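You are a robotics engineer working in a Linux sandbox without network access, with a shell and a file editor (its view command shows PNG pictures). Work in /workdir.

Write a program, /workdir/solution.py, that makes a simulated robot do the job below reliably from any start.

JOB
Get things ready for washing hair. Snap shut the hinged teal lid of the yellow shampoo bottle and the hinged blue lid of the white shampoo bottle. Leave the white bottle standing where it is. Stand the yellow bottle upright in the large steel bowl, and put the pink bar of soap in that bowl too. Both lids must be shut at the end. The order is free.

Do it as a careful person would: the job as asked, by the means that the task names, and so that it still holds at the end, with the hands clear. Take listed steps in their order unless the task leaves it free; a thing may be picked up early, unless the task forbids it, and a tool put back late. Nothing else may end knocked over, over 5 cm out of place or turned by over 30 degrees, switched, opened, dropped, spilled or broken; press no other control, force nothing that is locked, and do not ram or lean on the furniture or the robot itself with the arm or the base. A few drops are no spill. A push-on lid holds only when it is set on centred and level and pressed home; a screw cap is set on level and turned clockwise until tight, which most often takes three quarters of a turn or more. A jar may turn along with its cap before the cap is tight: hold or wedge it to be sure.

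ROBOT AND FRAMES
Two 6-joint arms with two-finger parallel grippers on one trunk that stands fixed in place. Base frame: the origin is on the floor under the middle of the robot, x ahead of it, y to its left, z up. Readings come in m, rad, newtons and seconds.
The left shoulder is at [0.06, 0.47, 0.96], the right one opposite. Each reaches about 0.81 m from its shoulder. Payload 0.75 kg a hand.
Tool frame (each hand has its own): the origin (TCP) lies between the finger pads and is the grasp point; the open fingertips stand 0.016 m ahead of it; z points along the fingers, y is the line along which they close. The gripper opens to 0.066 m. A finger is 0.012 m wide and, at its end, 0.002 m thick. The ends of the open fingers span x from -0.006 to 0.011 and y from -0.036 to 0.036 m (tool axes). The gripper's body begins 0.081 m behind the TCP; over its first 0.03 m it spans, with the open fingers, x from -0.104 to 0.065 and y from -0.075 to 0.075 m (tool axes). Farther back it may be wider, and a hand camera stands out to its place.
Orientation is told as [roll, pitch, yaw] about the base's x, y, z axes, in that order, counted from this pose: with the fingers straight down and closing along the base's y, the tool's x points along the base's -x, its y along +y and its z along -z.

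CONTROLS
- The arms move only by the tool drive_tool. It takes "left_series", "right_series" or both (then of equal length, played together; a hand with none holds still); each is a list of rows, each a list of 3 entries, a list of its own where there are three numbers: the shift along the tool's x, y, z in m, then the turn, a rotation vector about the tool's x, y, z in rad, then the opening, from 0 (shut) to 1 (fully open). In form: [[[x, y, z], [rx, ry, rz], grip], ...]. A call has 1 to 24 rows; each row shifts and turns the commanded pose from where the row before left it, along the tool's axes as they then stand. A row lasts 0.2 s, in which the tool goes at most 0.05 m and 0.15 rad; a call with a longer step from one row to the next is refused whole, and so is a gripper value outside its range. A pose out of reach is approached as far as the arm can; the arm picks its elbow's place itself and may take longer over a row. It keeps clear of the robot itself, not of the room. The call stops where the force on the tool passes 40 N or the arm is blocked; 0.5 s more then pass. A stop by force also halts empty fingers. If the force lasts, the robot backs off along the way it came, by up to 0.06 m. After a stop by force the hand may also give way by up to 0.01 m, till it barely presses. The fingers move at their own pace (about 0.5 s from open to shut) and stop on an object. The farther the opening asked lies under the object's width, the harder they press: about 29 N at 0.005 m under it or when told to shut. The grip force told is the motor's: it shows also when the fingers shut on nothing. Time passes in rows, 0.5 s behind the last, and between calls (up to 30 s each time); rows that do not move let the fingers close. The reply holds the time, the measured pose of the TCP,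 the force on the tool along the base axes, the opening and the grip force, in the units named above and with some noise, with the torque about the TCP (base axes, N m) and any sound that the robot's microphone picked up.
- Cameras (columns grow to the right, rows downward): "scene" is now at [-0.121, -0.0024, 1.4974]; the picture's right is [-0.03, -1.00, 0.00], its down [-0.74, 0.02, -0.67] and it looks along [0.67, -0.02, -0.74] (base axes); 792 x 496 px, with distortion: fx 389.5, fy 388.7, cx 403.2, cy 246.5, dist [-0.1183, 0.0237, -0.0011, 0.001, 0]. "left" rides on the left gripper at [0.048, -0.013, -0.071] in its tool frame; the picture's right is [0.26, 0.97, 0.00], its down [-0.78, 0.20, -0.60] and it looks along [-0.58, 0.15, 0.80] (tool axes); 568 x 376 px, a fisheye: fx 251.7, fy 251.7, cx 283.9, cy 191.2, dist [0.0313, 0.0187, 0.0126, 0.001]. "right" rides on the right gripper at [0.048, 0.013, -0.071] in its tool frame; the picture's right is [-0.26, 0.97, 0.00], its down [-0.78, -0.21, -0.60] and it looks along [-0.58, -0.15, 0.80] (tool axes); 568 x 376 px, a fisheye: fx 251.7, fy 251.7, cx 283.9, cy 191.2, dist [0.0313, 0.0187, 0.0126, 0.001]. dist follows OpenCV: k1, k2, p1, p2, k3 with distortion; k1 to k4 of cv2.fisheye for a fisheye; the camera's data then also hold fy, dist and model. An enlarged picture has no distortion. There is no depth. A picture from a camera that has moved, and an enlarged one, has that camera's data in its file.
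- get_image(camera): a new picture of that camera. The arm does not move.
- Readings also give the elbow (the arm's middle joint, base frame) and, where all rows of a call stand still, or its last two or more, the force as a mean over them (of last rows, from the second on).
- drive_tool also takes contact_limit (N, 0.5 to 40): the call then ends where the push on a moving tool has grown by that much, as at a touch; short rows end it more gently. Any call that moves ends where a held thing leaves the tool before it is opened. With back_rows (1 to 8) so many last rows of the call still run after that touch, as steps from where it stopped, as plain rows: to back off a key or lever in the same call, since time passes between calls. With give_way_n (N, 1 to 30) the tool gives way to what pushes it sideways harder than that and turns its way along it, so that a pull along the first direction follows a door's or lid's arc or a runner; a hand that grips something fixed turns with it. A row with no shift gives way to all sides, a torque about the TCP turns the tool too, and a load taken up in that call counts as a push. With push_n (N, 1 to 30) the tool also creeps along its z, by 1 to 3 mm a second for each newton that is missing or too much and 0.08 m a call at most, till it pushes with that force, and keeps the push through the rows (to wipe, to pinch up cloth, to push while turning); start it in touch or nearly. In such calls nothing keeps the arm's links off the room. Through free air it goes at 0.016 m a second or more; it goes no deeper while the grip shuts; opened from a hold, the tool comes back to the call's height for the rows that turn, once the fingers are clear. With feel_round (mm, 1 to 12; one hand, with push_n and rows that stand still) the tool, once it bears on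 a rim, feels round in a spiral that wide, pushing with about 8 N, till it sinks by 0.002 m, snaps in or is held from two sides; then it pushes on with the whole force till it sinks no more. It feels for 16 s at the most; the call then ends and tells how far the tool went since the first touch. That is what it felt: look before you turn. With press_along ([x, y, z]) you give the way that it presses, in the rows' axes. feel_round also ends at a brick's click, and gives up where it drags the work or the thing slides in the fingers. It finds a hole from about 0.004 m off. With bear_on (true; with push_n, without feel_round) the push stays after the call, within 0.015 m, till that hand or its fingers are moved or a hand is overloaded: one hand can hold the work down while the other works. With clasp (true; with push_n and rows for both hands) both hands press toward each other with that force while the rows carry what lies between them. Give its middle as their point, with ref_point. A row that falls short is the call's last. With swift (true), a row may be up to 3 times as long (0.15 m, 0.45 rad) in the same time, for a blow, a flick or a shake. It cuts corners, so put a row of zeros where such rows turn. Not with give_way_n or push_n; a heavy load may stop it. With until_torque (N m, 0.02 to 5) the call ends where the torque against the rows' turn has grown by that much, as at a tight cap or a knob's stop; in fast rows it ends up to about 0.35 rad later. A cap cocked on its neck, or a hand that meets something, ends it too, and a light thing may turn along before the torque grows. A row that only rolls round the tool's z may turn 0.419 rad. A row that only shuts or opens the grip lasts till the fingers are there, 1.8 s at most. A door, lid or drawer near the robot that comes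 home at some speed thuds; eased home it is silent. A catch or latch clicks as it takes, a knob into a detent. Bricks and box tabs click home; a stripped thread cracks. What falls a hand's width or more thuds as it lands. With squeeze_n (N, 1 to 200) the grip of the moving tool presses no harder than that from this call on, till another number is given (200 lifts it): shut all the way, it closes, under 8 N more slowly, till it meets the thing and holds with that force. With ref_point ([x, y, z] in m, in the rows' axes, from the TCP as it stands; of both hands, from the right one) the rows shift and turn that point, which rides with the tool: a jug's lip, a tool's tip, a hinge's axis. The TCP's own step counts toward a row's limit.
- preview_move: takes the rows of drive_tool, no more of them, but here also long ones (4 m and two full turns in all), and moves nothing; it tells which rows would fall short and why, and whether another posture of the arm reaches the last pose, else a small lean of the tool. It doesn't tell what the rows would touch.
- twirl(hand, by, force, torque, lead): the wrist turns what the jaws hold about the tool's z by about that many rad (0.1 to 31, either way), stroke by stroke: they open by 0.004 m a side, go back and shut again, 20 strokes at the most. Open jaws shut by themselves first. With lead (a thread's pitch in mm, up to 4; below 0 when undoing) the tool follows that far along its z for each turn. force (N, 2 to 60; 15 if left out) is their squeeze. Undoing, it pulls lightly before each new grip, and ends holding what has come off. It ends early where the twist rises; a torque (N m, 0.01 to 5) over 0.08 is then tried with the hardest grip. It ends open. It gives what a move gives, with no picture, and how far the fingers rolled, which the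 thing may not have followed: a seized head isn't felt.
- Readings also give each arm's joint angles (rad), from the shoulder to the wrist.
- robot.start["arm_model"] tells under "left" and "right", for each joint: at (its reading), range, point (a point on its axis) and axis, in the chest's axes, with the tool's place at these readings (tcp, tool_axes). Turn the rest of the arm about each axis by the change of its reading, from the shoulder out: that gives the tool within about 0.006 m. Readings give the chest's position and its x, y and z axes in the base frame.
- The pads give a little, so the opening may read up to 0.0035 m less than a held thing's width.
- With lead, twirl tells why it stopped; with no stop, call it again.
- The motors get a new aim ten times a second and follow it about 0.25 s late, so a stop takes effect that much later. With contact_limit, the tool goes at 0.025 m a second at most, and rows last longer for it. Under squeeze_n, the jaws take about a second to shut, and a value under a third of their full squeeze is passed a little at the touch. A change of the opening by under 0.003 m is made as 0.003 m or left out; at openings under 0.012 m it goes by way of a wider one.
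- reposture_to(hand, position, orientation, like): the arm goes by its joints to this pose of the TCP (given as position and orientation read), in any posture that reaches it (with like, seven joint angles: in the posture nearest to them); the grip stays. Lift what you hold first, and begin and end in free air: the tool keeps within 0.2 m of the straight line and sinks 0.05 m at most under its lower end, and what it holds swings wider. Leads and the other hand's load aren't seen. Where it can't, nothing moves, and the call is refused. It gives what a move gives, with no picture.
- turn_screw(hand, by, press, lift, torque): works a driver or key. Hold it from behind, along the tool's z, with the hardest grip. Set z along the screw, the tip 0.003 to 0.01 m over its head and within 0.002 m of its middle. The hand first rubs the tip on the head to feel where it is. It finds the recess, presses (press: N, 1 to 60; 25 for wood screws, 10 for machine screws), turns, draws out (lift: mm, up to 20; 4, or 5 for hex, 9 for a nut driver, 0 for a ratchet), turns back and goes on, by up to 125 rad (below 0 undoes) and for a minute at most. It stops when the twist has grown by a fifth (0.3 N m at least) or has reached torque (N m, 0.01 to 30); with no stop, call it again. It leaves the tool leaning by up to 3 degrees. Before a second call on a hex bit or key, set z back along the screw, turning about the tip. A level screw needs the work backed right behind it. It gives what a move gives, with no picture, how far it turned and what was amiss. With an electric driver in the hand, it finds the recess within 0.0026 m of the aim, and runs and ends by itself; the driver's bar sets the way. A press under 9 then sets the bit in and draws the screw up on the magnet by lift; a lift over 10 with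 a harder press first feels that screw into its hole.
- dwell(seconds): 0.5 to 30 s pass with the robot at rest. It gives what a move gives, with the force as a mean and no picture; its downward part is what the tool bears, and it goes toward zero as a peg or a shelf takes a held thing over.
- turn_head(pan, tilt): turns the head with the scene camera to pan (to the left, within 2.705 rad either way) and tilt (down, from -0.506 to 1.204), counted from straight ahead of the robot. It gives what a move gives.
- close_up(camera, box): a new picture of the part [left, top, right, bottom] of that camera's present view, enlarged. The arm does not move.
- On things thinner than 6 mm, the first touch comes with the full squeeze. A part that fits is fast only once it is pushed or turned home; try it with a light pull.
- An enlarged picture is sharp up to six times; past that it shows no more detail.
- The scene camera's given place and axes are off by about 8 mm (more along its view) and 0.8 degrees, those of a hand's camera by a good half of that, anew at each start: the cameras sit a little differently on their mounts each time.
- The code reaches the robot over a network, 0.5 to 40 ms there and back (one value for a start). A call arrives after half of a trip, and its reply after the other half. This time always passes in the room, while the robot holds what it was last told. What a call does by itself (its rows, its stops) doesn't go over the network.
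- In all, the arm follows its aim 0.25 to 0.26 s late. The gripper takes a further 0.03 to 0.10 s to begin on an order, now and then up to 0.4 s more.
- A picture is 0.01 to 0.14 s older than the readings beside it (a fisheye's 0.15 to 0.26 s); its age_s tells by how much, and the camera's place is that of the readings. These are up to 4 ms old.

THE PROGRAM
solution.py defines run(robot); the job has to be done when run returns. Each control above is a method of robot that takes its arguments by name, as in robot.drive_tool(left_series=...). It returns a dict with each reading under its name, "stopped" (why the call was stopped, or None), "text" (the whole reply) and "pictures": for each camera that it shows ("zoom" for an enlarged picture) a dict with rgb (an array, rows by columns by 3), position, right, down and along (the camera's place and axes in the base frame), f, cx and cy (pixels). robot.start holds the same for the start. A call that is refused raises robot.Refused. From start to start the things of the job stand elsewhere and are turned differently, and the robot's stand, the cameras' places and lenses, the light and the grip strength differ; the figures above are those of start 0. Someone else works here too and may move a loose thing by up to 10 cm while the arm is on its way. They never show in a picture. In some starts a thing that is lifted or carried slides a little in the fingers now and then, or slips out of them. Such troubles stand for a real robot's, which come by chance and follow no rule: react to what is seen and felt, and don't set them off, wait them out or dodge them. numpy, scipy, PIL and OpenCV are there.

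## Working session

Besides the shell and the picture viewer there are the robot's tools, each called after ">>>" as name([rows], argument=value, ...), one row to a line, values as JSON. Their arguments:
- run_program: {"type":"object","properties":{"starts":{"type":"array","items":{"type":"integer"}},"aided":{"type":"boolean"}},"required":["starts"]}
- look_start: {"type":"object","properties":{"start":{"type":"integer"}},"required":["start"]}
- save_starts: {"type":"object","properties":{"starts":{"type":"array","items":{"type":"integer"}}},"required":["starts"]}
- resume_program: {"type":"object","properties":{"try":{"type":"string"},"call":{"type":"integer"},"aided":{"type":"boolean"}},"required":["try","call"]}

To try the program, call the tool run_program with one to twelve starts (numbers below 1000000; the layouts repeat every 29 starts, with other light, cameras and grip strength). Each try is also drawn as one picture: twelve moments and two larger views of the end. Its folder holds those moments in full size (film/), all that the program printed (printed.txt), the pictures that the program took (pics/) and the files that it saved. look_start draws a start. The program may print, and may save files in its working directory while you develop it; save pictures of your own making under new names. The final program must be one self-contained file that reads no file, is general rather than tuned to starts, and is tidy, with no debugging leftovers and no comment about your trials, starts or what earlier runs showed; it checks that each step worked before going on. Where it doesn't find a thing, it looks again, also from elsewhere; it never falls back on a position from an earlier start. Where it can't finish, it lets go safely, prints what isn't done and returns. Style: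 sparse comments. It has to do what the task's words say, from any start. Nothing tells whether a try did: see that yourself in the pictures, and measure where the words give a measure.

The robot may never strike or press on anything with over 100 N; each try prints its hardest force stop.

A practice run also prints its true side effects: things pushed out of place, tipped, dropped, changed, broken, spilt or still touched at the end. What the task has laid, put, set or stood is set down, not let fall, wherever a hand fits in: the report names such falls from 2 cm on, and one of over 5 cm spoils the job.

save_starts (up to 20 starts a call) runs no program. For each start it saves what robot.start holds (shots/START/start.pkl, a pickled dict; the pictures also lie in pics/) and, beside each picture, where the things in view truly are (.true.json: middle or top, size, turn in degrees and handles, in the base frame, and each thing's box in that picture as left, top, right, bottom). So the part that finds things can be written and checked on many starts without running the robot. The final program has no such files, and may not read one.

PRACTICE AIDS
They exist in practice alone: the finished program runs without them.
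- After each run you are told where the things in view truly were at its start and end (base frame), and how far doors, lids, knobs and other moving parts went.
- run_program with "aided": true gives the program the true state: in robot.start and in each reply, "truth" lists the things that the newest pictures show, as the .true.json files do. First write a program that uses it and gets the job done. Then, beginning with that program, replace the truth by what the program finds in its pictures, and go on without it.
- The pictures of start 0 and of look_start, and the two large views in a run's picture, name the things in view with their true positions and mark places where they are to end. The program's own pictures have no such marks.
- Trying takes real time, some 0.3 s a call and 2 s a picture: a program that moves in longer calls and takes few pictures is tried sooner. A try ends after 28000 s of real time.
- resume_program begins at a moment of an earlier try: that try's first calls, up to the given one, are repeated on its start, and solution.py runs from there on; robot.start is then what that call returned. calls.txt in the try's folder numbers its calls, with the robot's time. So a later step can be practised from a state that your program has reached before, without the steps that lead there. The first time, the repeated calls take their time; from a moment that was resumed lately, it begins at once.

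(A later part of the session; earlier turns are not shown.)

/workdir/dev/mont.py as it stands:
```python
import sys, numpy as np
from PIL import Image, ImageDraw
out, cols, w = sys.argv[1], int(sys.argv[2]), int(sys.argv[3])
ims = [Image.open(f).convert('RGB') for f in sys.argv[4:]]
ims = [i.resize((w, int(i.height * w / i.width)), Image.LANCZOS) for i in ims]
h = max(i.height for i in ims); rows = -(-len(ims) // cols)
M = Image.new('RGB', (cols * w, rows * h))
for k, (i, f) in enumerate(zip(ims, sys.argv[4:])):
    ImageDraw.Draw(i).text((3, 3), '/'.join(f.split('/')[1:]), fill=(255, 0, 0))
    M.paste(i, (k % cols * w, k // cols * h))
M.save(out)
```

>>> run_program(starts=[232,261,290,218,225,229], aided=true)

```text
start 232: the program ran to its end; ended at 225 s after 155 calls; force stops 0; side effects: none; picture: runs/049_start232/film.png
truly, at the start (base frame, m): shampoo bottle flip lid middle [0.552, -0.24, 1.066], turned to 100.0 degrees (shut 0.0, open 150.0); junior shampoo bottle flip lid middle [0.493, 0.345, 1.064], turned to 110.0 degrees (shut 0.0, open 150.0); junior shampoo bottle middle [0.516, 0.323, 0.947], turned 46.0 degrees; steel mixing bowl middle [0.521, -0.005, 0.912], turned 83.0 degrees; bar of soap middle [0.481, 0.228, 0.865], turned -165.0 degrees; shampoo bottle middle [0.58, -0.24, 0.947], turned 90.0 degrees
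truly, at the end (base frame, m): shampoo bottle flip lid middle [0.58, -0.24, 1.05], turned to -0.0 degrees (shut 0.0, open 150.0); junior shampoo bottle flip lid middle [0.518, -0.011, 1.054], turned to -0.0 degrees (shut 0.0, open 150.0); junior shampoo bottle middle [0.519, -0.011, 0.951], turned 7.0 degrees; steel mixing bowl middle [0.521, -0.005, 0.912], turned 83.0 degrees; bar of soap middle [0.484, 0.102, 0.865], turned -172.0 degrees
truly, parts that move: shampoo bottle flip lid turns from 0 (shut) to 150 (open) degrees: 100 at the start, -0 to 100 on the way, -0 at the end; junior shampoo bottle flip lid turns from 0 (shut) to 150 (open) degrees: 110 at the start, -0 to 110 on the way, -0 at the end; right table drawer slides from 0 (shut) to 320 (open) mm: 0 at the start, 0 to 0 on the way, 0 at the end; right bulb wall of the blue bottle slides from 0 (shut) to 4 (open) mm: -0 at the start, -0 to -0 on the way, -0 at the end; left bulb wall of the blue bottle slides from 0 (shut) to 4 (open) mm: -0 at the start, -0 to -0 on the way, -0 at the end; left table drawer slides from 0 (shut) to 320 (open) mm: 0 at the start, 0 to 0 on the way, 0 at the end; left bulb wall of the serum bottle slides from 0 (shut) to 4 (open) mm: -0 at the start, -0 to -0 on the way, -0 at the end
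Trouble: placed
Trouble: there is no safe way to take the soap
Trouble: there is no safe way to take the soap
Trouble: there is no safe way to take the soap
Trouble: there is no safe way to take the soap
Not done: put the soap in the bowl

start 261: the program ran to its end; ended at 285 s after 180 calls; force stops 0; side effects: none; picture: runs/049_start261/film.png
truly, at the start (base frame, m): shampoo bottle flip lid middle [0.552, -0.24, 1.066], turned to 100.0 degrees (shut 0.0, open 150.0); junior shampoo bottle flip lid middle [0.493, 0.345, 1.064], turned to 110.0 degrees (shut 0.0, open 150.0); junior shampoo bottle middle [0.516, 0.323, 0.947], turned 46.0 degrees; steel mixing bowl middle [0.521, -0.005, 0.912], turned 83.0 degrees; bar of soap middle [0.481, 0.228, 0.865], turned -165.0 degrees; shampoo bottle middle [0.58, -0.24, 0.947], turned 90.0 degrees
truly, at the end (base frame, m): shampoo bottle flip lid middle [0.581, -0.24, 1.05], turned to -0.0 degrees (shut 0.0, open 150.0); junior shampoo bottle flip lid middle [0.537, 0.007, 1.054], turned to -0.0 degrees (shut 0.0, open 150.0); junior shampoo bottle middle [0.537, 0.007, 0.951], turned -43.0 degrees; steel mixing bowl middle [0.519, -0.008, 0.912], turned 82.0 degrees; bar of soap middle [0.502, -0.033, 0.869], turned -33.0 degrees
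truly, parts that move: shampoo bottle flip lid turns from 0 (shut) to 150 (open) degrees: 100 at the start, -0 to 100 on the way, -0 at the end; junior shampoo bottle flip lid turns from 0 (shut) to 150 (open) degrees: 110 at the start, -0 to 110 on the way, -0 at the end; right table drawer slides from 0 (shut) to 320 (open) mm: 0 at the start, 0 to 0 on the way, 0 at the end; right bulb wall of the blue bottle slides from 0 (shut) to 4 (open) mm: -0 at the start, -0 to -0 on the way, -0 at the end; left bulb wall of the blue bottle slides from 0 (shut) to 4 (open) mm: -0 at the start, -0 to -0 on the way, -0 at the end; left table drawer slides from 0 (shut) to 320 (open) mm: 0 at the start, 0 to 0 on the way, 0 at the end; left bulb wall of the serum bottle slides from 0 (shut) to 4 (open) mm: -0 at the start, -0 to -0 on the way, -0 at the end; right bulb wall of the serum bottle slides from 0 (shut) to 4 (open) mm: -0 at the start, -0 to -0 on the way, -0 at the end
Trouble: placed
Trouble: the left hand missed the soap
Done.

start 290: the program ran to its end; ended at 271 s after 176 calls; force stops 0; side effects: none; picture: runs/049_start290/film.png
truly, at the start (base frame, m): shampoo bottle flip lid middle [0.552, -0.24, 1.066], turned to 100.0 degrees (shut 0.0, open 150.0); junior shampoo bottle flip lid middle [0.493, 0.345, 1.064], turned to 110.0 degrees (shut 0.0, open 150.0); junior shampoo bottle middle [0.516, 0.323, 0.947], turned 46.0 degrees; steel mixing bowl middle [0.521, -0.005, 0.912], turned 83.0 degrees; bar of soap middle [0.481, 0.228, 0.865], turned -165.0 degrees; shampoo bottle middle [0.58, -0.24, 0.947], turned 90.0 degrees
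truly, at the end (base frame, m): shampoo bottle flip lid middle [0.579, -0.24, 1.05], turned to -0.0 degrees (shut 0.0, open 150.0); junior shampoo bottle flip lid middle [0.504, -0.034, 1.054], turned to -0.0 degrees (shut 0.0, open 150.0); junior shampoo bottle middle [0.504, -0.034, 0.951], turned 44.0 degrees; steel mixing bowl middle [0.522, -0.049, 0.912], turned 84.0 degrees; bar of soap middle [0.544, -0.066, 0.869], turned 51.0 degrees
truly, parts that move: shampoo bottle flip lid turns from 0 (shut) to 150 (open) degrees: 100 at the start, -0 to 100 on the way, -0 at the end; junior shampoo bottle flip lid turns from 0 (shut) to 150 (open) degrees: 110 at the start, -0 to 110 on the way, -0 at the end; right table drawer slides from 0 (shut) to 320 (open) mm: 0 at the start, 0 to 0 on the way, 0 at the end; left bulb wall of the blue bottle slides from 0 (shut) to 4 (open) mm: -0 at the start, -0 to -0 on the way, -0 at the end; left table drawer slides from 0 (shut) to 320 (open) mm: 0 at the start, 0 to 0 on the way, 0 at the end; left bulb wall of the serum bottle slides from 0 (shut) to 4 (open) mm: -0 at the start, -0 to -0 on the way, -0 at the end; right bulb wall of the blue bottle slides from 0 (shut) to 4 (open) mm: -0 at the start, -0 to -0 on the way, -0 at the end
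Trouble: placed
Trouble: the bowl is not where it was
Done.

start 218: the program ran to its end; ended at 242 s after 151 calls; force stops 0; side effects: none; picture: runs/049_start218/film.png
truly, at the start (base frame, m): shampoo bottle flip lid middle [0.502, -0.24, 1.066], turned to 100.0 degrees (shut 0.0, open 150.0); junior shampoo bottle flip lid middle [0.55, 0.17, 1.064], turned to 110.0 degrees (shut 0.0, open 150.0); junior shampoo bottle middle [0.575, 0.189, 0.947], turned 128.0 degrees; steel mixing bowl middle [0.52, 0.0, 0.912], turned -90.0 degrees; bar of soap middle [0.434, 0.206, 0.865], turned -119.0 degrees; shampoo bottle middle [0.53, -0.24, 0.947], turned 90.0 degrees
truly, at the end (base frame, m): shampoo bottle flip lid middle [0.53, -0.24, 1.05], turned to -0.0 degrees (shut 0.0, open 150.0); junior shampoo bottle flip lid middle [0.5, -0.013, 1.054], turned to -0.0 degrees (shut 0.0, open 150.0); junior shampoo bottle middle [0.5, -0.013, 0.951], turned 143.0 degrees; steel mixing bowl middle [0.52, 0.0, 0.912], turned -90.0 degrees; bar of soap middle [0.539, 0.02, 0.869], turned -42.0 degrees
truly, parts that move: shampoo bottle flip lid turns from 0 (shut) to 150 (open) degrees: 100 at the start, -0 to 100 on the way, -0 at the end; junior shampoo bottle flip lid turns from 0 (shut) to 150 (open) degrees: 110 at the start, -0 to 110 on the way, -0 at the end; right table drawer slides from 0 (shut) to 320 (open) mm: 0 at the start, 0 to 0 on the way, 0 at the end; right bulb wall of the blue bottle slides from 0 (shut) to 4 (open) mm: -0 at the start, -0 to -0 on the way, -0 at the end; left bulb wall of the blue bottle slides from 0 (shut) to 4 (open) mm: -0 at the start, -0 to -0 on the way, -0 at the end; left table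 drawer slides from 0 (shut) to 320 (open) mm: 0 at the start, 0 to 0 on the way, 0 at the end
Trouble: placed
Done.

start 225: the program ran to its end; ended at 274 s after 179 calls; force stops 0; side effects: none; picture: runs/049_start225/film.png
truly, at the start (base frame, m): shampoo bottle flip lid middle [0.602, -0.34, 1.066], turned to 100.0 degrees (shut 0.0, open 150.0); junior shampoo bottle flip lid middle [0.546, 0.238, 1.064], turned to 110.0 degrees (shut 0.0, open 150.0); junior shampoo bottle middle [0.568, 0.26, 0.947], turned 135.0 degrees; steel mixing bowl middle [0.561, -0.099, 0.912], turned -14.0 degrees; bar of soap middle [0.49, 0.145, 0.865], turned -112.0 degrees
truly, at the end (base frame, m): shampoo bottle flip lid middle [0.63, -0.34, 1.05], turned to -0.0 degrees (shut 0.0, open 150.0); junior shampoo bottle flip lid middle [0.545, -0.083, 1.054], turned to -0.0 degrees (shut 0.0, open 150.0); junior shampoo bottle middle [0.545, -0.083, 0.951], turned 49.0 degrees; steel mixing bowl middle [0.561, -0.099, 0.912], turned -14.0 degrees; bar of soap middle [0.587, -0.114, 0.869], turned 59.0 degrees
truly, parts that move: shampoo bottle flip lid turns from 0 (shut) to 150 (open) degrees: 100 at the start, -0 to 100 on the way, -0 at the end; junior shampoo bottle flip lid turns from 0 (shut) to 150 (open) degrees: 110 at the start, -0 to 110 on the way, -0 at the end; right table drawer slides from 0 (shut) to 320 (open) mm: 0 at the start, 0 to 0 on the way, 0 at the end; left bulb wall of the blue bottle slides from 0 (shut) to 4 (open) mm: -0 at the start, -0 to -0 on the way, -0 at the end; left table drawer slides from 0 (shut) to 320 (open) mm: 0 at the start, 0 to 0 on the way, 0 at the end; left bulb wall of the serum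 bottle slides from 0 (shut) to 4 (open) mm: -0 at the start, -0 to -0 on the way, -0 at the end; right bulb wall of the serum bottle slides from 0 (shut) to 4 (open) mm: -0 at the start, -0 to -0 on the way, -0 at the end; right bulb wall of the blue bottle slides from 0 (shut) to 4 (open) mm: -0 at the start, -0 to -0 on the way, -0 at the end
Trouble: placed
Done.

start 229: the program ran to its end; ended at 355 s after 268 calls; force stops 0; side effects: none; picture: runs/049_start229/film.png
truly, at the start (base frame, m): shampoo bottle flip lid middle [0.502, -0.24, 1.066], turned to 100.0 degrees (shut 0.0, open 150.0); junior shampoo bottle flip lid middle [0.462, 0.314, 1.064], turned to 110.0 degrees (shut 0.0, open 150.0); junior shampoo bottle middle [0.489, 0.331, 0.947], turned 122.0 degrees; steel mixing bowl middle [0.476, 0.009, 0.912], turned -179.0 degrees; bar of soap middle [0.466, 0.228, 0.865], turned 155.0 degrees; shampoo bottle middle [0.53, -0.24, 0.947], turned 90.0 degrees
truly, at the end (base frame, m): shampoo bottle flip lid middle [0.53, -0.24, 1.05], turned to -0.0 degrees (shut 0.0, open 150.0); junior shampoo bottle flip lid middle [0.503, 0.022, 1.054], turned to 0.0 degrees (shut 0.0, open 150.0); junior shampoo bottle middle [0.503, 0.022, 0.951], turned 137.0 degrees; steel mixing bowl middle [0.477, -0.002, 0.912], turned -178.0 degrees; bar of soap middle [0.476, -0.022, 0.869], turned 139.0 degrees
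truly, parts that move: shampoo bottle flip lid turns from 0 (shut) to 150 (open) degrees: 100 at the start, -0 to 100 on the way, -0 at the end; junior shampoo bottle flip lid turns from 0 (shut) to 150 (open) degrees: 110 at the start, -0 to 110 on the way, 0 at the end; right table drawer slides from 0 (shut) to 320 (open) mm: 0 at the start, 0 to 0 on the way, 0 at the end; left bulb wall of the blue bottle slides from 0 (shut) to 4 (open) mm: -0 at the start, -0 to -0 on the way, -0 at the end; right bulb wall of the blue bottle slides from 0 (shut) to 4 (open) mm: -0 at the start, -0 to -0 on the way, -0 at the end; left table drawer slides from 0 (shut) to 320 (open) mm: 0 at the start, 0 to 0 on the way, 0 at the end; left bulb wall of the serum bottle slides from 0 (shut) to 4 (open) mm: -0 at the start, -0 to -0 on the way, -0 at the end; right bulb wall of the serum bottle slides from 0 (shut) to 4 (open) mm: -0 at the start, -0 to -0 on the way, -0 at the end
Trouble: placed
Trouble: the left hand does not see the yellow bottle
Trouble: the yellow bottle does not come down freely on the floor of the bowl
Trouble: the left hand does not see the yellow bottle
Trouble: the left hand does not see the yellow bottle
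Trouble: the left hand does not see the yellow bottle
Trouble: the left hand does not see the yellow bottle
Done.
```

```bash
cd /workdir/dev; f(){ sed 's/err \[[^]]*\] [0-9.]*d F/F/; s/dq.*op/op/; s/  */ /g; s/\[ /[/g' | cut -c1-175; }; for s in 232 290; do echo == $s; awk '/^> plan_soap/{f=1} f' ../runs/049_start$s/log.txt | grep -v "fit.*bottle\|survey" | f | head -$([ $s = 232 ] && echo 32 || echo 60); done
```

```text
== 232
> plan_soap
< plan_soap 12.9s (Pose(p=([0.003, 0. , 0.007]), R=([[-0.866, 0. , 0.5 ], [0. , 1. , 0. ], [-0.5 , 0. , -0.866]]), lid=0.0), (0.0), 0)
 #70 l t=97.5 to [0.444 0.217 0.943] F [3. -2. 7.] q [1.77 -0.55 0.92 1.28] op 0.066 
 fit24 soap q=1.00 p [0.483 0.229 0.871] yaw 12 up [2.5 -7.3] lid 0 moved [4.9 4.1 0.7] | err [2.4 0.8 6.5] -3.5d lid 0 0.0s
 fit25 soap q=1.00 p [0.483 0.229 0.872] yaw 11 up [3. -8.8] lid 0 moved [-0.2 0.1 0.3] | err [2.2 1. 6.8] -3.5d lid 0 0.0s
 #73 l t=99.4 to [0.471 0.227 0.904] F [3. -4. 6.] q [1.78 -0.59 0.79 1.27] op 0.066 
 fit26 soap q=0.99 p [0.484 0.228 0.868] yaw 11 up [2.8 -8.5] lid 0 moved [1.1 -0.7 -3.6] | err [3.3 0.2 3.2] -3.9d lid 0 0.0s
 #75 l t=101.0 to [0.487 0.229 0.875] F [-10. 7. 3.] q [1.76 -0.6 0.72 1.27] op 0.066 
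> plan_soap
< plan_soap 8.8s (Pose(p=([-0.016, 0. , 0.007]), R=([[-0.924, 0. , 0.383], [0. , 1. , 0. ], [-0.383, 0. , -0.924]]), lid=0.0), (-0.2792526803190927), 0)
> grasp soap
 #76 grip 0.0 0.0541 26.8 s[0.482, 0.226, 0.865] y-165 t0
 #77 l t=111.4 to [0.497 0.216 0.876] F [2. -3. 8.] q [1.73 -0.57 0.68 1.14] op 0.0541 s[0.49, 0.215, 0.865] y-172 t0
> release
 #78 grip 1.0 0.066 0.1 
 #79 l t=114.4 to [0.462 0.213 0.935] F [13. -11. -4.] q [1.77 -0.51 0.82 1.09] op 0.066 
 #81 l t=122.1 to [0.25 0.52 1.2 ] F [-1. -2. -5.] q [1.5 0.01 2.06 -0.27] op 0.066 
 #83 l t=129.4 to [0.45 0.212 0.944] F [3. -2. 6.] q [1.7 -0.33 0.94 0.94] op 0.066 s[0.477, 0.158, 0.865] y-159 t0
 #84 l t=131.5 to [0.478 0.214 0.875] F [-13. 8. 2.] q [1.7 -0.37 0.78 0.97] op 0.066 s[0.48, 0.145, 0.865] y-168 t0
 #85 l t=134.4 to [0.482 0.163 0.878] F [-3. 1. 5.] q [1.7 -0.13 0.55 0.89] op 0.066 s[0.487, 0.107, 0.865] y-174 t0
 #86 l t=136.2 to [0.482 0.163 0.878] F [13. -10. -4.] q [1.72 -0.13 0.55 0.89] op 0.066 s[0.484, 0.102, 0.865] y-172 t11
 #87 l t=138.5 to [0.452 0.18 0.944] F [14. -11. -3.] q [1.77 -0.11 0.71 0.87] op 0.066 
PLACED [0.4978, 0.1607, 0.865] 
> take_stock
 #89 l t=145.9 to [0.25 0.52 1.2 ] F [3. -0. 3.] q [1.51 0.02 2.06 -0.28] op 0.066 
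 fit29 soap q=0.74 p [0.484 0.103 0.867] yaw 7 up [-0.2 0.8] lid 0 moved [6.9 0.3 0.3] | err [0.3 0.9 2.3] -0.6d lid 0 0.1s
> take_soap
> plan_soap
< plan_soap TROUBLE there is no safe way to take the soap
< take_soap TROUBLE there is no safe way to take the soap
> take_stock
 fit32 soap q=0.74 p [0.485 0.103 0.867] yaw 8 up [-0.4 1.8] lid 0 moved [0.4 0.1 0.2] | err [0.6 1. 2.2] -0.4d lid 0 0.0s
== 290
> plan_soap
< plan_soap 17.4s (Pose(p=([0.003, 0. , 0.007]), R=([[-0.866, 0. , 0.5 ], [0. , 1. , 0. ], [-0.5 , 0. , -0.866]]), lid=0.0), (0.0), 0)
 #69 l t=93.9 to [0.453 0.224 0.944] F [3. -2. 8.] q [1.77 -0.55 0.9 1.23] op 0.0657 
 fit24 soap q=0.98 p [0.482 0.23 0.872] yaw 12 up [2.6 -6.9] lid 0 moved [-4.7 -1.5 -0.2] | err [1.2 1.8 6.9] -3.0d lid 0 0.0s
 #71 l t=95.5 to [0.47 0.227 0.905] F [2. -2. 6.] q [1.78 -0.58 0.8 1.27] op 0.0657 
 fit25 soap q=1.00 p [0.483 0.228 0.868] yaw 11 up [2.7 -8.7] lid 0 moved [0.5 -1.6 -3.6] | err [1.7 0.1 3.3] -3.6d lid 0 0.0s
 #73 l t=97.1 to [0.485 0.229 0.875] F [-11. 8. 3.] q [1.77 -0.61 0.73 1.28] op 0.0657 
> plan_soap
< plan_soap 8.1s (Pose(p=([0.003, 0. , 0.006]), R=([[-1., 0., 0.], [0., 1., 0.], [0., 0., -1.]]), lid=0.0), (-0.13962634015954636), 0)
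> grasp soap
 #74 grip 0.0 0.0542 26.5 s[0.482, 0.228, 0.865] y-165 t0
 #75 l t=107.8 to [0.543 0.21 0.876] F [4. -5. 6.] q [1.47 -0.54 0.83 1.18] op 0.0542 s[0.537, 0.21, 0.865] y-164 t0
> release
 #76 grip 1.0 0.0659 0.0 
 #77 l t=110.8 to [0.508 0.202 0.936] F [15. -12. -2.] q [1.51 -0.51 0.96 1.17] op 0.0659 
 #79 l t=117.4 to [0.25 0.52 1.2 ] F [-2. 1. 2.] q [1.53 0.02 2.05 -0.28] op 0.0659 
 #81 l t=123.7 to [0.543 0.21 0.95 ] F [-27. 14. -6.] q [0.74 -0.02 1.63 0.72] op 0.0659 
 #82 l t=126.1 to [0.543 0.21 0.874] F [6. -4. 6.] q [0.97 0. 1.39 0.73] op 0.0659 
 #83 l t=128.2 to [0.549 0.185 0.876] F [27. -15. -2.] q [1. 0.12 1.28 0.68] op 0.0659 s[0.545, 0.184, 0.865] y-163 t0
 #84 l t=129.7 to [0.549 0.185 0.876] F [26. -15. -3.] q [0.99 0.1 1.28 0.69] op 0.0659 
 #85 l t=132.1 to [0.546 0.195 0.95 ] F [-2. 0. -9.] q [0.88 0.11 1.47 0.71] op 0.0659 
PLACED [0.5434, 0.181, 0.865] 
> take_stock
 #86 l t=134.3 to [0.533 0.201 1.024] F [-3. 1. -11.] q [0.7 0.11 1.69 0.73] op 0.0659 
 #88 l t=142.1 to [0.25 0.52 1.2 ] F [5. -0. 6.] q [1.5 0. 2.07 -0.27] op 0.0659 
 fit28 soap q=0.96 p [0.547 0.186 0.875] yaw 18 up [-0.5 -5.3] lid 0 moved [0.6 2.8 7.7] | err [1.7 2.1 9.7] 0.6d lid 0 0.0s
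> take_soap
> plan_soap
< plan_soap 5.7s (Pose(p=([-0.016, 0. , 0.007]), R=([[-0.924, 0. , 0.383], [0. , 1. , 0. ], [-0.383, 0. , -0.924]]), lid=0.0), (0.0), 1)
 #95 l t=158.0 to [0.531 0.181 0.957] F [7. -5. 9.] q [1.12 -0.35 1.23 1.05] op 0.0657 b[0.521, -0.006, 0.913] y83 t0
 fit29 soap q=1.00 p [0.546 0.189 0.871] yaw 14 up [4.1 -6.8] lid 0 moved [-1.1 2.5 -3.8] | err [0.6 4.6 5.9] -2.8d lid 0 0.0s
 #97 l t=159.8 to [0.53 0.185 0.908] F [6. -6. 9.] q [1.3 -0.35 1.05 1.03] op 0.0659 b[0.521, -0.009, 0.913] y82 t0
 #98 l t=160.9 to [0.53 0.185 0.908] F [-6. 9. 4.] q [1.3 -0.35 1.05 1.05] op 0.0659 b[0.521, -0.01, 0.913] y82 t0
 fit30 soap q=1.00 p [0.544 0.185 0.868] yaw 13 up [3.3 -8.5] lid 0 moved [-1.2 -3.6 -2.9] | err [-0.6 1. 3. ] -3.7d lid 0 0.0s
 #100 l t=162.3 to [0.529 0.181 0.875] F [4. -1. 8.] q [1.34 -0.37 0.97 1.07] op 0.0659 b[0.52, -0.027, 0.924] y83 t18
 #101 l t=163.4 to [0.529 0.181 0.875] F [2. -1. 7.] q [1.35 -0.37 0.96 1.06] op 0.0659 b[0.52, -0.026, 0.925] y83 t19
> grasp soap
 #102 grip 0.0 0.0532 26.7 s[0.545, 0.187, 0.865] y-165 t1 b[0.52, -0.025, 0.925] y83 t20
 #103 l t=166.8 to [0.529 0.181 0.95 ] F [-2. 1. -10.] q [1.22 -0.32 1.17 0.99] op 0.0532 s[0.543, 0.187, 0.933] y-164 t1 b[0.522, -0.049, 0.912] y84 t0
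 fit31 soap q=1.00 p [0.545 0.186 0.933] yaw 12 up [0.8 -9. ] lid 0 moved [3.6 0.7 -3.1] | err [2.2 -0.6 0. ] -4.1d lid 0 0.0s
 #105 l t=169.0 to [0.526 0.182 1.022] F [-17. 13. -11.] q [1. -0.3 1.39 0.91] op 0.0532 s[0.543, 0.186, 1.008] y-165 t1
> deliver_soap
> lay_soap
 #106 l t=174.2 to [0.49 0.032 1.032] F [-17. 17. -9.] q [0.67 -0. 1.33 -0. ] op 0.0532 s[0.503, 0.014, 1.039] y136 t7 w[0.58, -0.24, 0.947] y90 t0
 fit32 soap q=1.00 p [0.504 0.013 1.033] yaw -47 up [-8.6 -0. ] lid 0 moved [0.2 -0.7 -0.1] | err [0.6 -0.9 -6. ] -3.2d lid 0 0.0s
< lay_soap TROUBLE the bowl is not where it was
< deliver_soap TROUBLE the bowl is not where it was
< take_soap TROUBLE the bowl is not where it was
> take_stock
> deliver_soap
> plan_meeting
< plan_meeting 3.7s ((0.1508446844415221), (Pose(p=([0.535, 0.016, 1.141]), R=([[1., 0., 0.], [0., -0., -1.], [-0., 1., -0.]]), lid=0.0), Pose(p=([0.016, 0. , -0.007]), R=([[0
> hand_over
 #113 l t=185.0 to [0.535 0.016 1.141] F [-0. -1. 2.] q [0.89 -1.57 -1.09 -0.02] op 0.0532 s[0.521, 0.016, 1.149] y21 t93
 fit34 soap q=0.99 p [0.524 0.002 1.137] yaw -160 up [-19.4 53.8] lid 0 moved [0.2 -1.4 1.8] | err [2.9 -14.1 -12.3] -1.0d lid 0 0.0s
 #115 r t=189.3 to [0.511 -0.085 1.14 ] F [-16. -8. -1.] q [1.26 1.57 1.17 -0.19] op 0.0658 s[0.522, 0.016, 1.146] y21 t93
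 fit35 soap q=1.00 p [0.526 0.01 1.146] yaw -158 up [-21.5 52.7] lid 0 moved [1.6 8.2 9.3] | err [3.5 -5.9 -0. ] 0.6d lid 0 0.0s
 fit36 soap q=0.99 p [0.526 0.011 1.146] yaw -159 up [-20.9 52.9] lid 0 moved [0.1 0.8 -0.2] | err [3.6 -5.2 -0.2] 0.0d lid 0 0.0s
 #118 r t=190.9 to [0.514 -0.031 1.152] F [-20. -11. -5.] q [0.95 1.39 1.12 0.12] op 0.0658 
 #119 r t=191.9 to [0.514 -0.031 1.152] F [-12. -6. -2.] q [0.94 1.4 1.12 0.14] op 0.0658 
```

```bash
cd /workdir/dev; f(){ sed 's/err \[[^]]*\] [0-9.]*d F/F/; s/dq.*op/op/; s/  */ /g; s/\[ /[/g' | cut -c1-175; }; awk '/^> take_bottle/{f=1} f' ../runs/049_start229/log.txt | grep -v "fit.*white\|survey\|fit.*soap" | f | head -90
```

```text
> take_bottle
> plan_bottle
< plan_bottle 7.2s ((-1.7426444809903778), (0.9773843811168246))
 #236 l t=320.0 to [0.41 0.373 1.083] F [-0. 2. 7.] q [1.67 0.91 1.73 -1.92] op 0.0659 
 fit82 yellow bottle q=0.85 p [0.398 0.314 1.04 ] yaw -1 up [0.6 -3. ] lid 3 moved [-1.9 1.2 -4. ] | err [-0.8 -2.4 -4.6] 6.3d lid -0.0 0.0s
 #238 l t=321.8 to [0.402 0.335 1.056] F [15. 3. 2.] q [1.78 0.93 1.61 -1.95] op 0.0659 
 fit83 yellow bottle q=0.89 p [0.397 0.316 1.042] yaw -8 up [2.1 0.5] lid 3 moved [-1. 3.4 -0.2] | err [-1.5 -0.6 -2.6] -0.1d lid -0.0 0.0s
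 #240 l t=323.0 to [0.397 0.314 1.039] F [14. 2. 1.] q [1.84 0.96 1.53 -1.97] op 0.0659 
> grasp yellow bottle
 #241 grip 0.0 0.0423 32.9 y[0.398, 0.316, 0.947] y83 t0
 #242 l t=325.9 to [0.397 0.313 1.06 ] F [2. -1. -12.] q [1.79 0.95 1.56 -1.91] op 0.0423 y[0.398, 0.317, 0.964] y83 t0
 fit84 yellow bottle q=0.83 p [0.397 0.317 1.058] yaw -1 up [1.5 -7.6] lid 3 moved [-1.7 1.8 -0.8] | err [-1.5 1.1 -3.9] 6.6d lid -0.0 0.1s
 #244 l t=328.5 to [0.397 0.313 1.185] F [-14. -2. -13.] q [1.41 0.99 1.8 -1.58] op 0.0423 y[0.399, 0.317, 1.091] y82 t1
> stand_bottle
 #245 l t=332.7 to [0.523 0.024 1.189] F [-17. 15. -16.] q [0.93 0.14 0.72 -0.2 ] op 0.0423 y[0.533, 0.027, 1.091] y133 t5
 fit85 yellow bottle q=0.92 p [0.518 0.027 1.191] yaw 44 up [-6.8 5.5] lid 2 moved [-1.5 0.3 2.7] | err [-7.5 -2.1 4.2] 0.9d lid -0.0 0.0s
 fit86 yellow bottle q=1.00 p [0.52 0.027 1.191] yaw 45 up [-4.9 1.9] lid 2 moved [2.1 -0.6 -1.6] | err [-5.4 -2.7 3.7] 1.8d lid -0.0 0.0s
 #251 l t=335.5 to [0.523 0.025 1.094] F [19. -17. 2.] q [1.19 0.2 0.54 -0.24] op 0.0423 y[0.522, 0.026, 0.992] y134 t1
 #252 l t=337.0 to [0.523 0.025 1.063] F [18. -16. 2.] q [1.28 0.24 0.44 -0.27] op 0.0423 y[0.521, 0.028, 0.971] y134 t0
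 #253 l t=339.5 to [0.496 0.004 1.05 ] F [17. -15. 1.] q [1.34 0.05 0.38 -0.09] op 0.0416 s[0.477, -0.022, 0.869] y137 t7 y[0.501, 0.018, 0.953] y135 t4
> undo_turn
 fit87 yellow bottle q=0.84 p [0.494 0.008 1.051] yaw 46 up [2.8 -4.2] lid 2 moved [0.7 -0.1 -1.6] | err [-5.9 -2.8 2.3] 0.8d lid -0.0 0.0s
 #255 l t=340.7 to [0.496 0.004 1.052] F [16. -14. -3.] q [1.48 0.28 0.12 -0.31] op 0.0412 s[0.476, -0.022, 0.869] y139 t6 y[0.5, 0.015, 0.952] y138 t5
 #256 nudge [495.9 4.8 1048.4] [16. -13. -1.] tilt 67.1 
 #257 nudge [495.8 4.7 1048.3] [15. -12. -1.] tilt 67.4 
> let_go
> release
 #258 grip 1.0 0.066 0.1 y[0.502, 0.022, 0.951] y137 t0 ylid 0.0
 fit88 yellow bottle q=0.73 p [0.498 0.018 1.052] yaw 46 up [-0.8 2.7] lid 2 moved [4.6 10.7 3.2] | err [-4.2 -4. 3.2] -0.2d lid 0.0 0.1s
 #260 l t=345.3 to [0.496 0.006 1.028] F [4. 0. 5.] q [1.53 0.48 0.04 -0.53] op 0.066 y[0.503, 0.022, 0.951] y137 t0
 #261 l t=346.6 to [0.505 0.013 1.033] F [-9. 3. 2.] q [1.52 0.78 0.05 -0.83] op 0.066 
 #262 l t=349.5 to [0.465 0.058 1.079] F [13. -11. -4.] q [1.73 0.76 0.08 -0.81] op 0.066 
> take_stock
 #263 l t=354.3 to [0.25 0.52 1.2 ] F [2. -0. -8.] q [1.47 0. 2.08 -0.26] op 0.066 
 fit90 yellow bottle q=0.93 p [0.507 0.019 1.046] yaw 41 up [0.4 1.3] lid 4 moved [8.5 0.5 0.3] | err [3.2 -3.5 -2.7] -6.0d lid 0.0 0.1s
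```

```bash
cd /workdir/dev; f(){ sed 's/err \[[^]]*\] [0-9.]*d F/F/; s/dq.*op/op/; s/  */ /g; s/\[ /[/g' | cut -c1-175; }; awk '/^> take_bottle/{f=1} f' ../runs/049_start229/log.txt | wc -l; grep -n "^> [a-z_]*bottle\|TROUBLE\|put_back" ../runs/049_start229/log.txt | cut -c1-120; awk '/^> lay_soap/{f=1} f' ../runs/049_start229/log.txt | grep -v "fit.*white\|survey\|fit.*soap" | f | head -75
```

```text
40
152:> right_bottle
165:< right_bottle TROUBLE the left hand does not see the yellow bottle
172:> stand_bottle
184:< stand_bottle TROUBLE the yellow bottle does not come down freely on the floor of the bowl
192:> stand_bottle
195:< stand_bottle TROUBLE the left hand does not see the yellow bottle
201:> stand_bottle
204:< stand_bottle TROUBLE the left hand does not see the yellow bottle
210:> stand_bottle
213:< stand_bottle TROUBLE the left hand does not see the yellow bottle
219:> stand_bottle
222:< stand_bottle TROUBLE the left hand does not see the yellow bottle
228:> put_back
249:> right_bottle
281:> take_bottle
282:> plan_bottle
294:> stand_bottle
> lay_soap
 #110 l t=171.4 to [0.492 -0.012 1.03 ] F [-6. 8. -1.] q [0.74 -0.01 1.09 -0. ] op 0.0534 s[0.495, -0.009, 1.021] y129 t2
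 #114 l t=174.5 to [0.493 -0.022 0.901] F [1. -4. 4.] q [1.09 -0. 0.69 -0. ] op 0.0534 s[0.495, -0.015, 0.89] y129 t2
 #115 l t=176.0 to [0.493 -0.022 0.876] F [1. -0. 9.] q [1.1 -0. 0.64 -0. ] op 0.053 s[0.495, -0.016, 0.871] y129 t5 b[0.477, -0.002, 0.912] y-177 t0
> release
 #116 grip 1.0 0.066 0.1 s[0.492, -0.012, 0.869] y130 t0
 #117 l t=179.5 to [0.493 -0.022 0.901] F [-0. 2. -8.] q [1.07 -0.01 0.7 0. ] op 0.066 
 #119 l t=181.9 to [0.493 -0.022 1.029] F [-20. 22. -9.] q [0.7 0.01 1.11 -0.01] op 0.066 
> take_stock
 #120 l t=186.8 to [0.25 0.52 1.2 ] F [11. 0. 9.] q [1.53 0.02 2.05 -0.27] op 0.066 
 fit35 yellow bottle q=0.65 p [0.652 0.452 0.87 ] yaw -148 up [45.4 34.9] lid 54 moved [-6.2 -3.2 -1.8] | err [-27.5 -21.6 -22.8] -4.9d lid 0.0 0.2s
 fit36 yellow bottle q=0.65 p [0.652 0.452 0.87 ] yaw -146 up [45.4 34.9] lid 55 moved [-6.5 -3.2 -1.8] | err [-27.8 -21.7 -22.8] -3.3d lid 0.0 0.3s
 fit37 yellow bottle q=0.54 p [0.503 0.36 0.998] yaw -147 up [-17.9 -3.1] lid 111 moved [-1.4 -2.3 -12.2] | err [-177.1 -113.7 104.8] -4.2d lid 0.0 0.5s
> right_bottle
> plan_righting
< plan_righting 0.3s (<<run_path>.Arm object at 0x7f3259844ec0>, (0.2617993877991494), (1.0471975511965976), 0)
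 #133 l t=199.1 to [0.636 0.44 0.944] F [1. 1. 4.] q [0.91 -0.19 1.34 0.8 ] op 0.066 
 fit38 yellow bottle q=0.66 p [0.668 0.463 0.872] yaw 121 up [44.1 36.6] lid 0 moved [16.2 11.3 1.8] | err [-11.3 -10.3 -21. ] 83.9d lid 0.0 0.2s
 fit39 yellow bottle q=0.65 p [0.667 0.464 0.871] yaw 138 up [44. 36.6] lid 0 moved [-1.9 0.3 -1.4] | err [-13.2 -10. -22.4] -79.2d lid 0.0 0.0s
 #136 l t=201.1 to [0.66 0.458 0.9 ] F [-26. 1. -2.] q [0.81 -0.18 1.31 0.8 ] op 0.066 
 fit40 yellow bottle q=0.64 p [0.668 0.465 0.869] yaw 119 up [44.7 35.9] lid 0 moved [1.8 1.6 -1.8] | err [-11.4 -8.4 -24.2] 81.9d lid 0.0 0.0s
 #138 l t=202.8 to [0.667 0.465 0.87 ] F [-26. 0. 4.] q [0.82 -0.19 1.26 0.78] op 0.0659 
> grasp yellow bottle
 #139 grip 0.0 0.0364 32.6 y[0.584, 0.402, 0.873] y128 t89
 #141 l t=211.9 to [0.504 0.334 1.058] F [3. 1. -13.] q [1.72 -1.11 1.23 1.74] op 0.0363 y[0.464, 0.31, 0.959] y126 t25
 fit41 yellow bottle q=0.30 p [0.505 0.34 1.055] yaw 45 up [13. -7.2] lid 0 moved [4.1 9.3 3.2] | err [5.1 6.7 -0.7] 9.0d lid 0.0 0.1s
< right_bottle TROUBLE the left hand does not see the yellow bottle
> take_stock
 #143 l t=215.4 to [0.502 0.332 1.188] F [-11. 11. -12.] q [1.33 -1.02 1.44 1.34] op 0.0363 y[0.462, 0.309, 1.095] y125 t25
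> stand_bottle
 #148 l t=219.9 to [0.533 0.042 1.189] F [-21. 16. -17.] q [0.85 0.16 0.82 -0.2 ] op 0.0363 y[0.51, 0.085, 1.095] y37 t25
 fit45 yellow bottle q=0.48 p [0.531 0.046 1.192] yaw -36 up [-0.1 -5.7] lid 0 moved [-4.3 2.5 2.4] | err [-5.2 -4.1 0.4] 17.3d lid 0.0 0.1s
 fit46 yellow bottle q=0.99 p [0.522 0.049 1.19 ] yaw -56 up [11.9 -18.8] lid 0 moved [-9.2 2.7 -2.5] | err [-14.4 -1.3 -2.1] -2.6d lid 0.0 0.0s
 #154 l t=223.3 to [0.546 0.037 1.137] F [-0. -2. 2.] q [1.41 1.85 0.18 -1.82] op 0.0364 y[0.542, 0.044, 1.034] y37 t2 ylid 0.1
 #155 l t=224.8 to [0.546 0.037 1.118] F [0. -2. 4.] q [1.45 2.12 0.2 -2.1 ] op 0.0364 y[0.539, 0.041, 1.016] y37 t2
 #156 l t=229.5 to [0.497 -0.007 1.057] F [12. -4. 13.] q [1.56 3.03 0.3 -3.03] op 0.0363 s[0.484, -0.019, 0.869] y130 t11 y[0.511, 0.011, 0.979] y38 t1 ylid -0.0 b[0.477, -0.
> undo_turn
 fit47 yellow bottle q=0.37 p [0.503 0.005 1.08 ] yaw -45 up [-20.5 7.8] lid 0 moved [0.6 -1.3 1.4] | err [-7.7 -4. 3.8] 6.8d lid -0.0 0.1s
 #158 nudge [508.2 1.6 1077.6] [12. -3. 15.] tilt 85.1 
 #159 nudge [508.1 1.6 1077.5] [10. -2. 15.] tilt 85.3 s[0.483, -0.02, 0.869] y130 t11
< stand_bottle TROUBLE the yellow bottle does not come down freely on the floor of the bowl
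> take_stock
 ?? call 160 left hand out of reach, approached as far as the arm can: row 12 (row 12: the arm can't take that pose from this posture; short by 0.011 m and 0.017 rad) [0.8 0.3
 #160 l t=234.1 to [0.508 0.002 1.195] F [7. 0. -8.] q [1.34 2.31 0.03 -2.3 ] op 0.0363 y[0.51, 0.008, 1.078] y38 t1
> stand_bottle
 #165 l t=237.7 to [0.543 0.027 1.194] F [-18. 10. -8.] q [1.13 1.18 0.49 -1.15] op 0.0363 y[0.538, 0.044, 1.097] y24 t5 ylid 0.2
 fit51 yellow bottle q=0.42 p [0.546 0.031 1.206] yaw -65 up [-17.4 6.7] lid 0 moved [13.7 -7.4 11.4] | err [1.1 -5.5 11.4] 1.2d lid 0.2 0.1s
< stand_bottle TROUBLE the left hand does not see the yellow bottle
> take_stock
> stand_bottle
 #171 l t=239.6 to [0.543 0.027 1.194] F [3. 0. 4.] q [1.14 1.2 0.48 -1.17] op 0.0363 y[0.536, 0.04, 1.091] y24 t5
 fit55 yellow bottle q=0.44 p [0.544 0.027 1.201] yaw -64 up [-18.4 7.6] lid 0 moved [13.7 -7.4 11.8] | err [0.9 -5.5 11.3] 2.0d lid 0.2 0.1s
< stand_bottle TROUBLE the left hand does not see the yellow bottle
> take_stock
> stand_bottle
 #177 l t=241.2 to [0.544 0.027 1.194] F [-2. 2. 2.] q [1.14 1.21 0.48 -1.17] op 0.0363 y[0.536, 0.039, 1.09] y24 t5
 fit59 yellow bottle q=0.39 p [0.544 0.027 1.2 ] yaw -64 up [-15.8 6.6] lid 0 moved [13.7 -7.6 10.9] | err [0.5 -5.8 10.6] 1.9d lid 0.2 0.1s
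< stand_bottle TROUBLE the left hand does not see the yellow bottle
> take_stock
> stand_bottle
 #183 l t=243.1 to [0.543 0.027 1.194] F [21. -13. -1.] q [1.15 1.23 0.47 -1.2 ] op 0.0364 y[0.537, 0.04, 1.088] y25 t5 ylid 0.1
 fit63 yellow bottle q=0.36 p [0.545 0.028 1.198] yaw -60 up [-16.7 8.7] lid 0 moved [14. -7.2 11.6] | err [1.2 -5.2 11.3] 5.6d lid 0.1 0.1s
< stand_bottle TROUBLE the left hand does not see the yellow bottle
> take_stock
> put_back
 #190 l t=251.1 to [0.504 0.334 1.183] F [-2. 3. -1.] q [1.35 -1.01 1.43 1.37] op 0.0364 y[0.467, 0.315, 1.088] y125 t22 ylid 0.0
 #191 l t=254.2 to [0.504 0.334 1.053] F [1. -1. 3.] q [1.71 -1.11 1.22 1.74] op 0.0364 y[0.472, 0.314, 0.959] y125 t21
 #192 nudge [506. 333.1 1050.4] [1. -2. 3.] tilt 59.8 y[0.471, 0.314, 0.956] y125 t21
 #193 nudge [506.3 332.4 1047.1] [1. -2. 3.] tilt 59.8 y[0.472, 0.314, 0.953] y125 t21 ylid 0.1
 #194 nudge [506.7 332.3 1043.3] [-0. -2. 4.] tilt 59.7 y[0.472, 0.314, 0.949] y125 t21
 #195 nudge [506.1 332.9 1041.2] [-2. 0. 4.] tilt 59.8 y[0.472, 0.314, 0.947] y125 t21
 #196 nudge [506.7 332.9 1041. ] [0. -2. 7.] tilt 60.1 ylid 0.0
 #197 nudge [507.6 333.7 1040.7] [1. -2. 10.] tilt 60.7 y[0.472, 0.315, 0.947] y125 t22
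> let_go
> release
```

```bash
cd /workdir/dev; f(){ sed 's/err \[[^]]*\] [0-9.]*d F/F/; s/dq.*op/op/; s/  */ /g; s/\[ /[/g' | cut -c1-175; }; awk '/^> plan_soap/{f=1} f' ../runs/049_start229/log.txt | grep -v "fit\|survey" | f | head -36; python mont.py /tmp/m.png 3 420 ../runs/049_start229/fit{35,38,41,51}.jpg ../runs/049_start229/film/0{3,4}*.png
```

```text
> plan_soap
< plan_soap 11.8s (Pose(p=([0.016, -0. , 0.007]), R=([[0.866, -0. , -0.5 ], [-0. , -1. , 0. ], [-0.5 , 0. , -0.866]]), lid=0.0), (-0.13962634015954636), 0)
 #70 l t=96.2 to [0.41 0.238 0.941] F [1. 0. 7.] q [2.07 -0.42 0.6 0.48] op 0.0659 
 #72 l t=97.8 to [0.429 0.232 0.905] F [-10. 7. 1.] q [2.04 -0.51 0.53 0.61] op 0.0659 
 #74 l t=99.2 to [0.445 0.228 0.878] F [-12. 7. -0.] q [2.01 -0.55 0.47 0.65] op 0.0659 
 #75 l t=101.3 to [0.435 0.205 0.876] F [-9. 7. 4.] q [2.01 -0.34 0.41 0.53] op 0.0659 s[0.459, 0.205, 0.865] y165 t0
> plan_soap
< plan_soap 5.7s (Pose(p=([-0.003, 0. , 0.007]), R=([[0.966, -0. , -0.259], [-0. , -1. , 0. ], [-0.259, 0. , -0.966]]), lid=0.0), (0.13962634015954636), 0)
> grasp soap
 #76 grip 0.0 0.0528 32.9 s[0.461, 0.197, 0.865] y162 t3
 #77 l t=112.8 to [0.55 0.217 0.877] F [-2. -1. 8.] q [1.62 0.05 0.52 -0.08] op 0.0528 s[0.573, 0.212, 0.865] y157 t4 y[0.584, 0.402, 0.873] y127 t89 ylid 0.0
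> release
 #78 grip 1.0 0.0658 0.0 s[0.573, 0.211, 0.865] y157 t0
 #79 l t=116.8 to [0.519 0.234 0.937] F [11. -6. -5.] q [1.69 0.03 0.64 -0.06] op 0.0658 
 #80 l t=120.5 to [0.25 0.52 1.2 ] F [2. -0. -8.] q [1.51 0.01 2.06 -0.28] op 0.0658 
 #81 l t=125.6 to [0.55 0.218 0.949] F [-15. 9. -2.] q [1.18 0.01 1.15 -0.03] op 0.0658 
 #82 l t=127.7 to [0.567 0.208 0.876] F [-6. 4. 4.] q [1.21 0. 1.02 -0.03] op 0.0658 
 #83 l t=128.8 to [0.567 0.208 0.876] F [-17. 8. 0.] q [1.19 0.02 1.01 -0.05] op 0.0658 s[0.573, 0.21, 0.865] y155 t0
 #84 l t=129.9 to [0.567 0.208 0.876] F [3. -3. 3.] q [1.21 0.01 1. -0.03] op 0.0658 
 #85 l t=132.1 to [0.555 0.186 0.878] F [-13. 6. -2.] q [1.21 0.18 1.02 -0.1 ] op 0.0658 s[0.56, 0.187, 0.865] y153 t0
 #86 l t=133.6 to [0.554 0.186 0.878] F [9. -6. -6.] q [1.2 0.16 1.01 -0.08] op 0.0658 
 #87 l t=135.7 to [0.542 0.204 0.949] F [1. -1. -8.] q [1.19 0.17 1.17 -0.09] op 0.0658 
PLACED [0.5507, 0.1899, 0.865] 
> take_stock
 #88 l t=140.8 to [0.25 0.52 1.2 ] F [-1. 0. 2.] q [1.51 0. 2.06 -0.27] op 0.0658 
> take_soap
> plan_soap
< plan_soap 6.4s (Pose(p=([-0.002, 0. , 0.007]), R=([[0.793, -0. , -0.609], [-0. , -1. , 0. ], [-0.609, 0. , -0.793]]), lid=0.0), (0.0), 0)
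 #100 l t=155.6 to [0.518 0.203 0.934] F [2. 1. 7.] q [1.75 -0.1 0.45 0.13] op 0.0658 
 #102 l t=157.2 to [0.542 0.19 0.9 ] F [-12. 8. 3.] q [1.67 -0.17 0.4 0.25] op 0.0658 
 #104 l t=158.6 to [0.559 0.182 0.875] F [-10. 9. 6.] q [1.61 -0.21 0.37 0.31] op 0.0658 b[0.473, 0.007, 0.914] y177 t3
 #105 l t=159.5 to [0.559 0.182 0.875] F [-12. 10. 3.] q [1.6 -0.22 0.38 0.31] op 0.0658 b[0.473, 0.006, 0.917] y176 t6
> grasp soap
 #106 grip 0.0 0.0534 33.0 
 #107 l t=162.9 to [0.517 0.201 0.935] F [16. -9. -5.] q [1.76 -0.19 0.46 0.27] op 0.0534 s[0.514, 0.206, 0.916] y153 t1 b[0.476, 0.0, 0.912] y-178 t0
 #109 l t=165.9 to [0.514 0.201 1.02 ] F [1. -0. -10.] q [1.59 -0.13 0.73 0.2 ] op 0.0534 s[0.514, 0.204, 1.009] y153 t1
```

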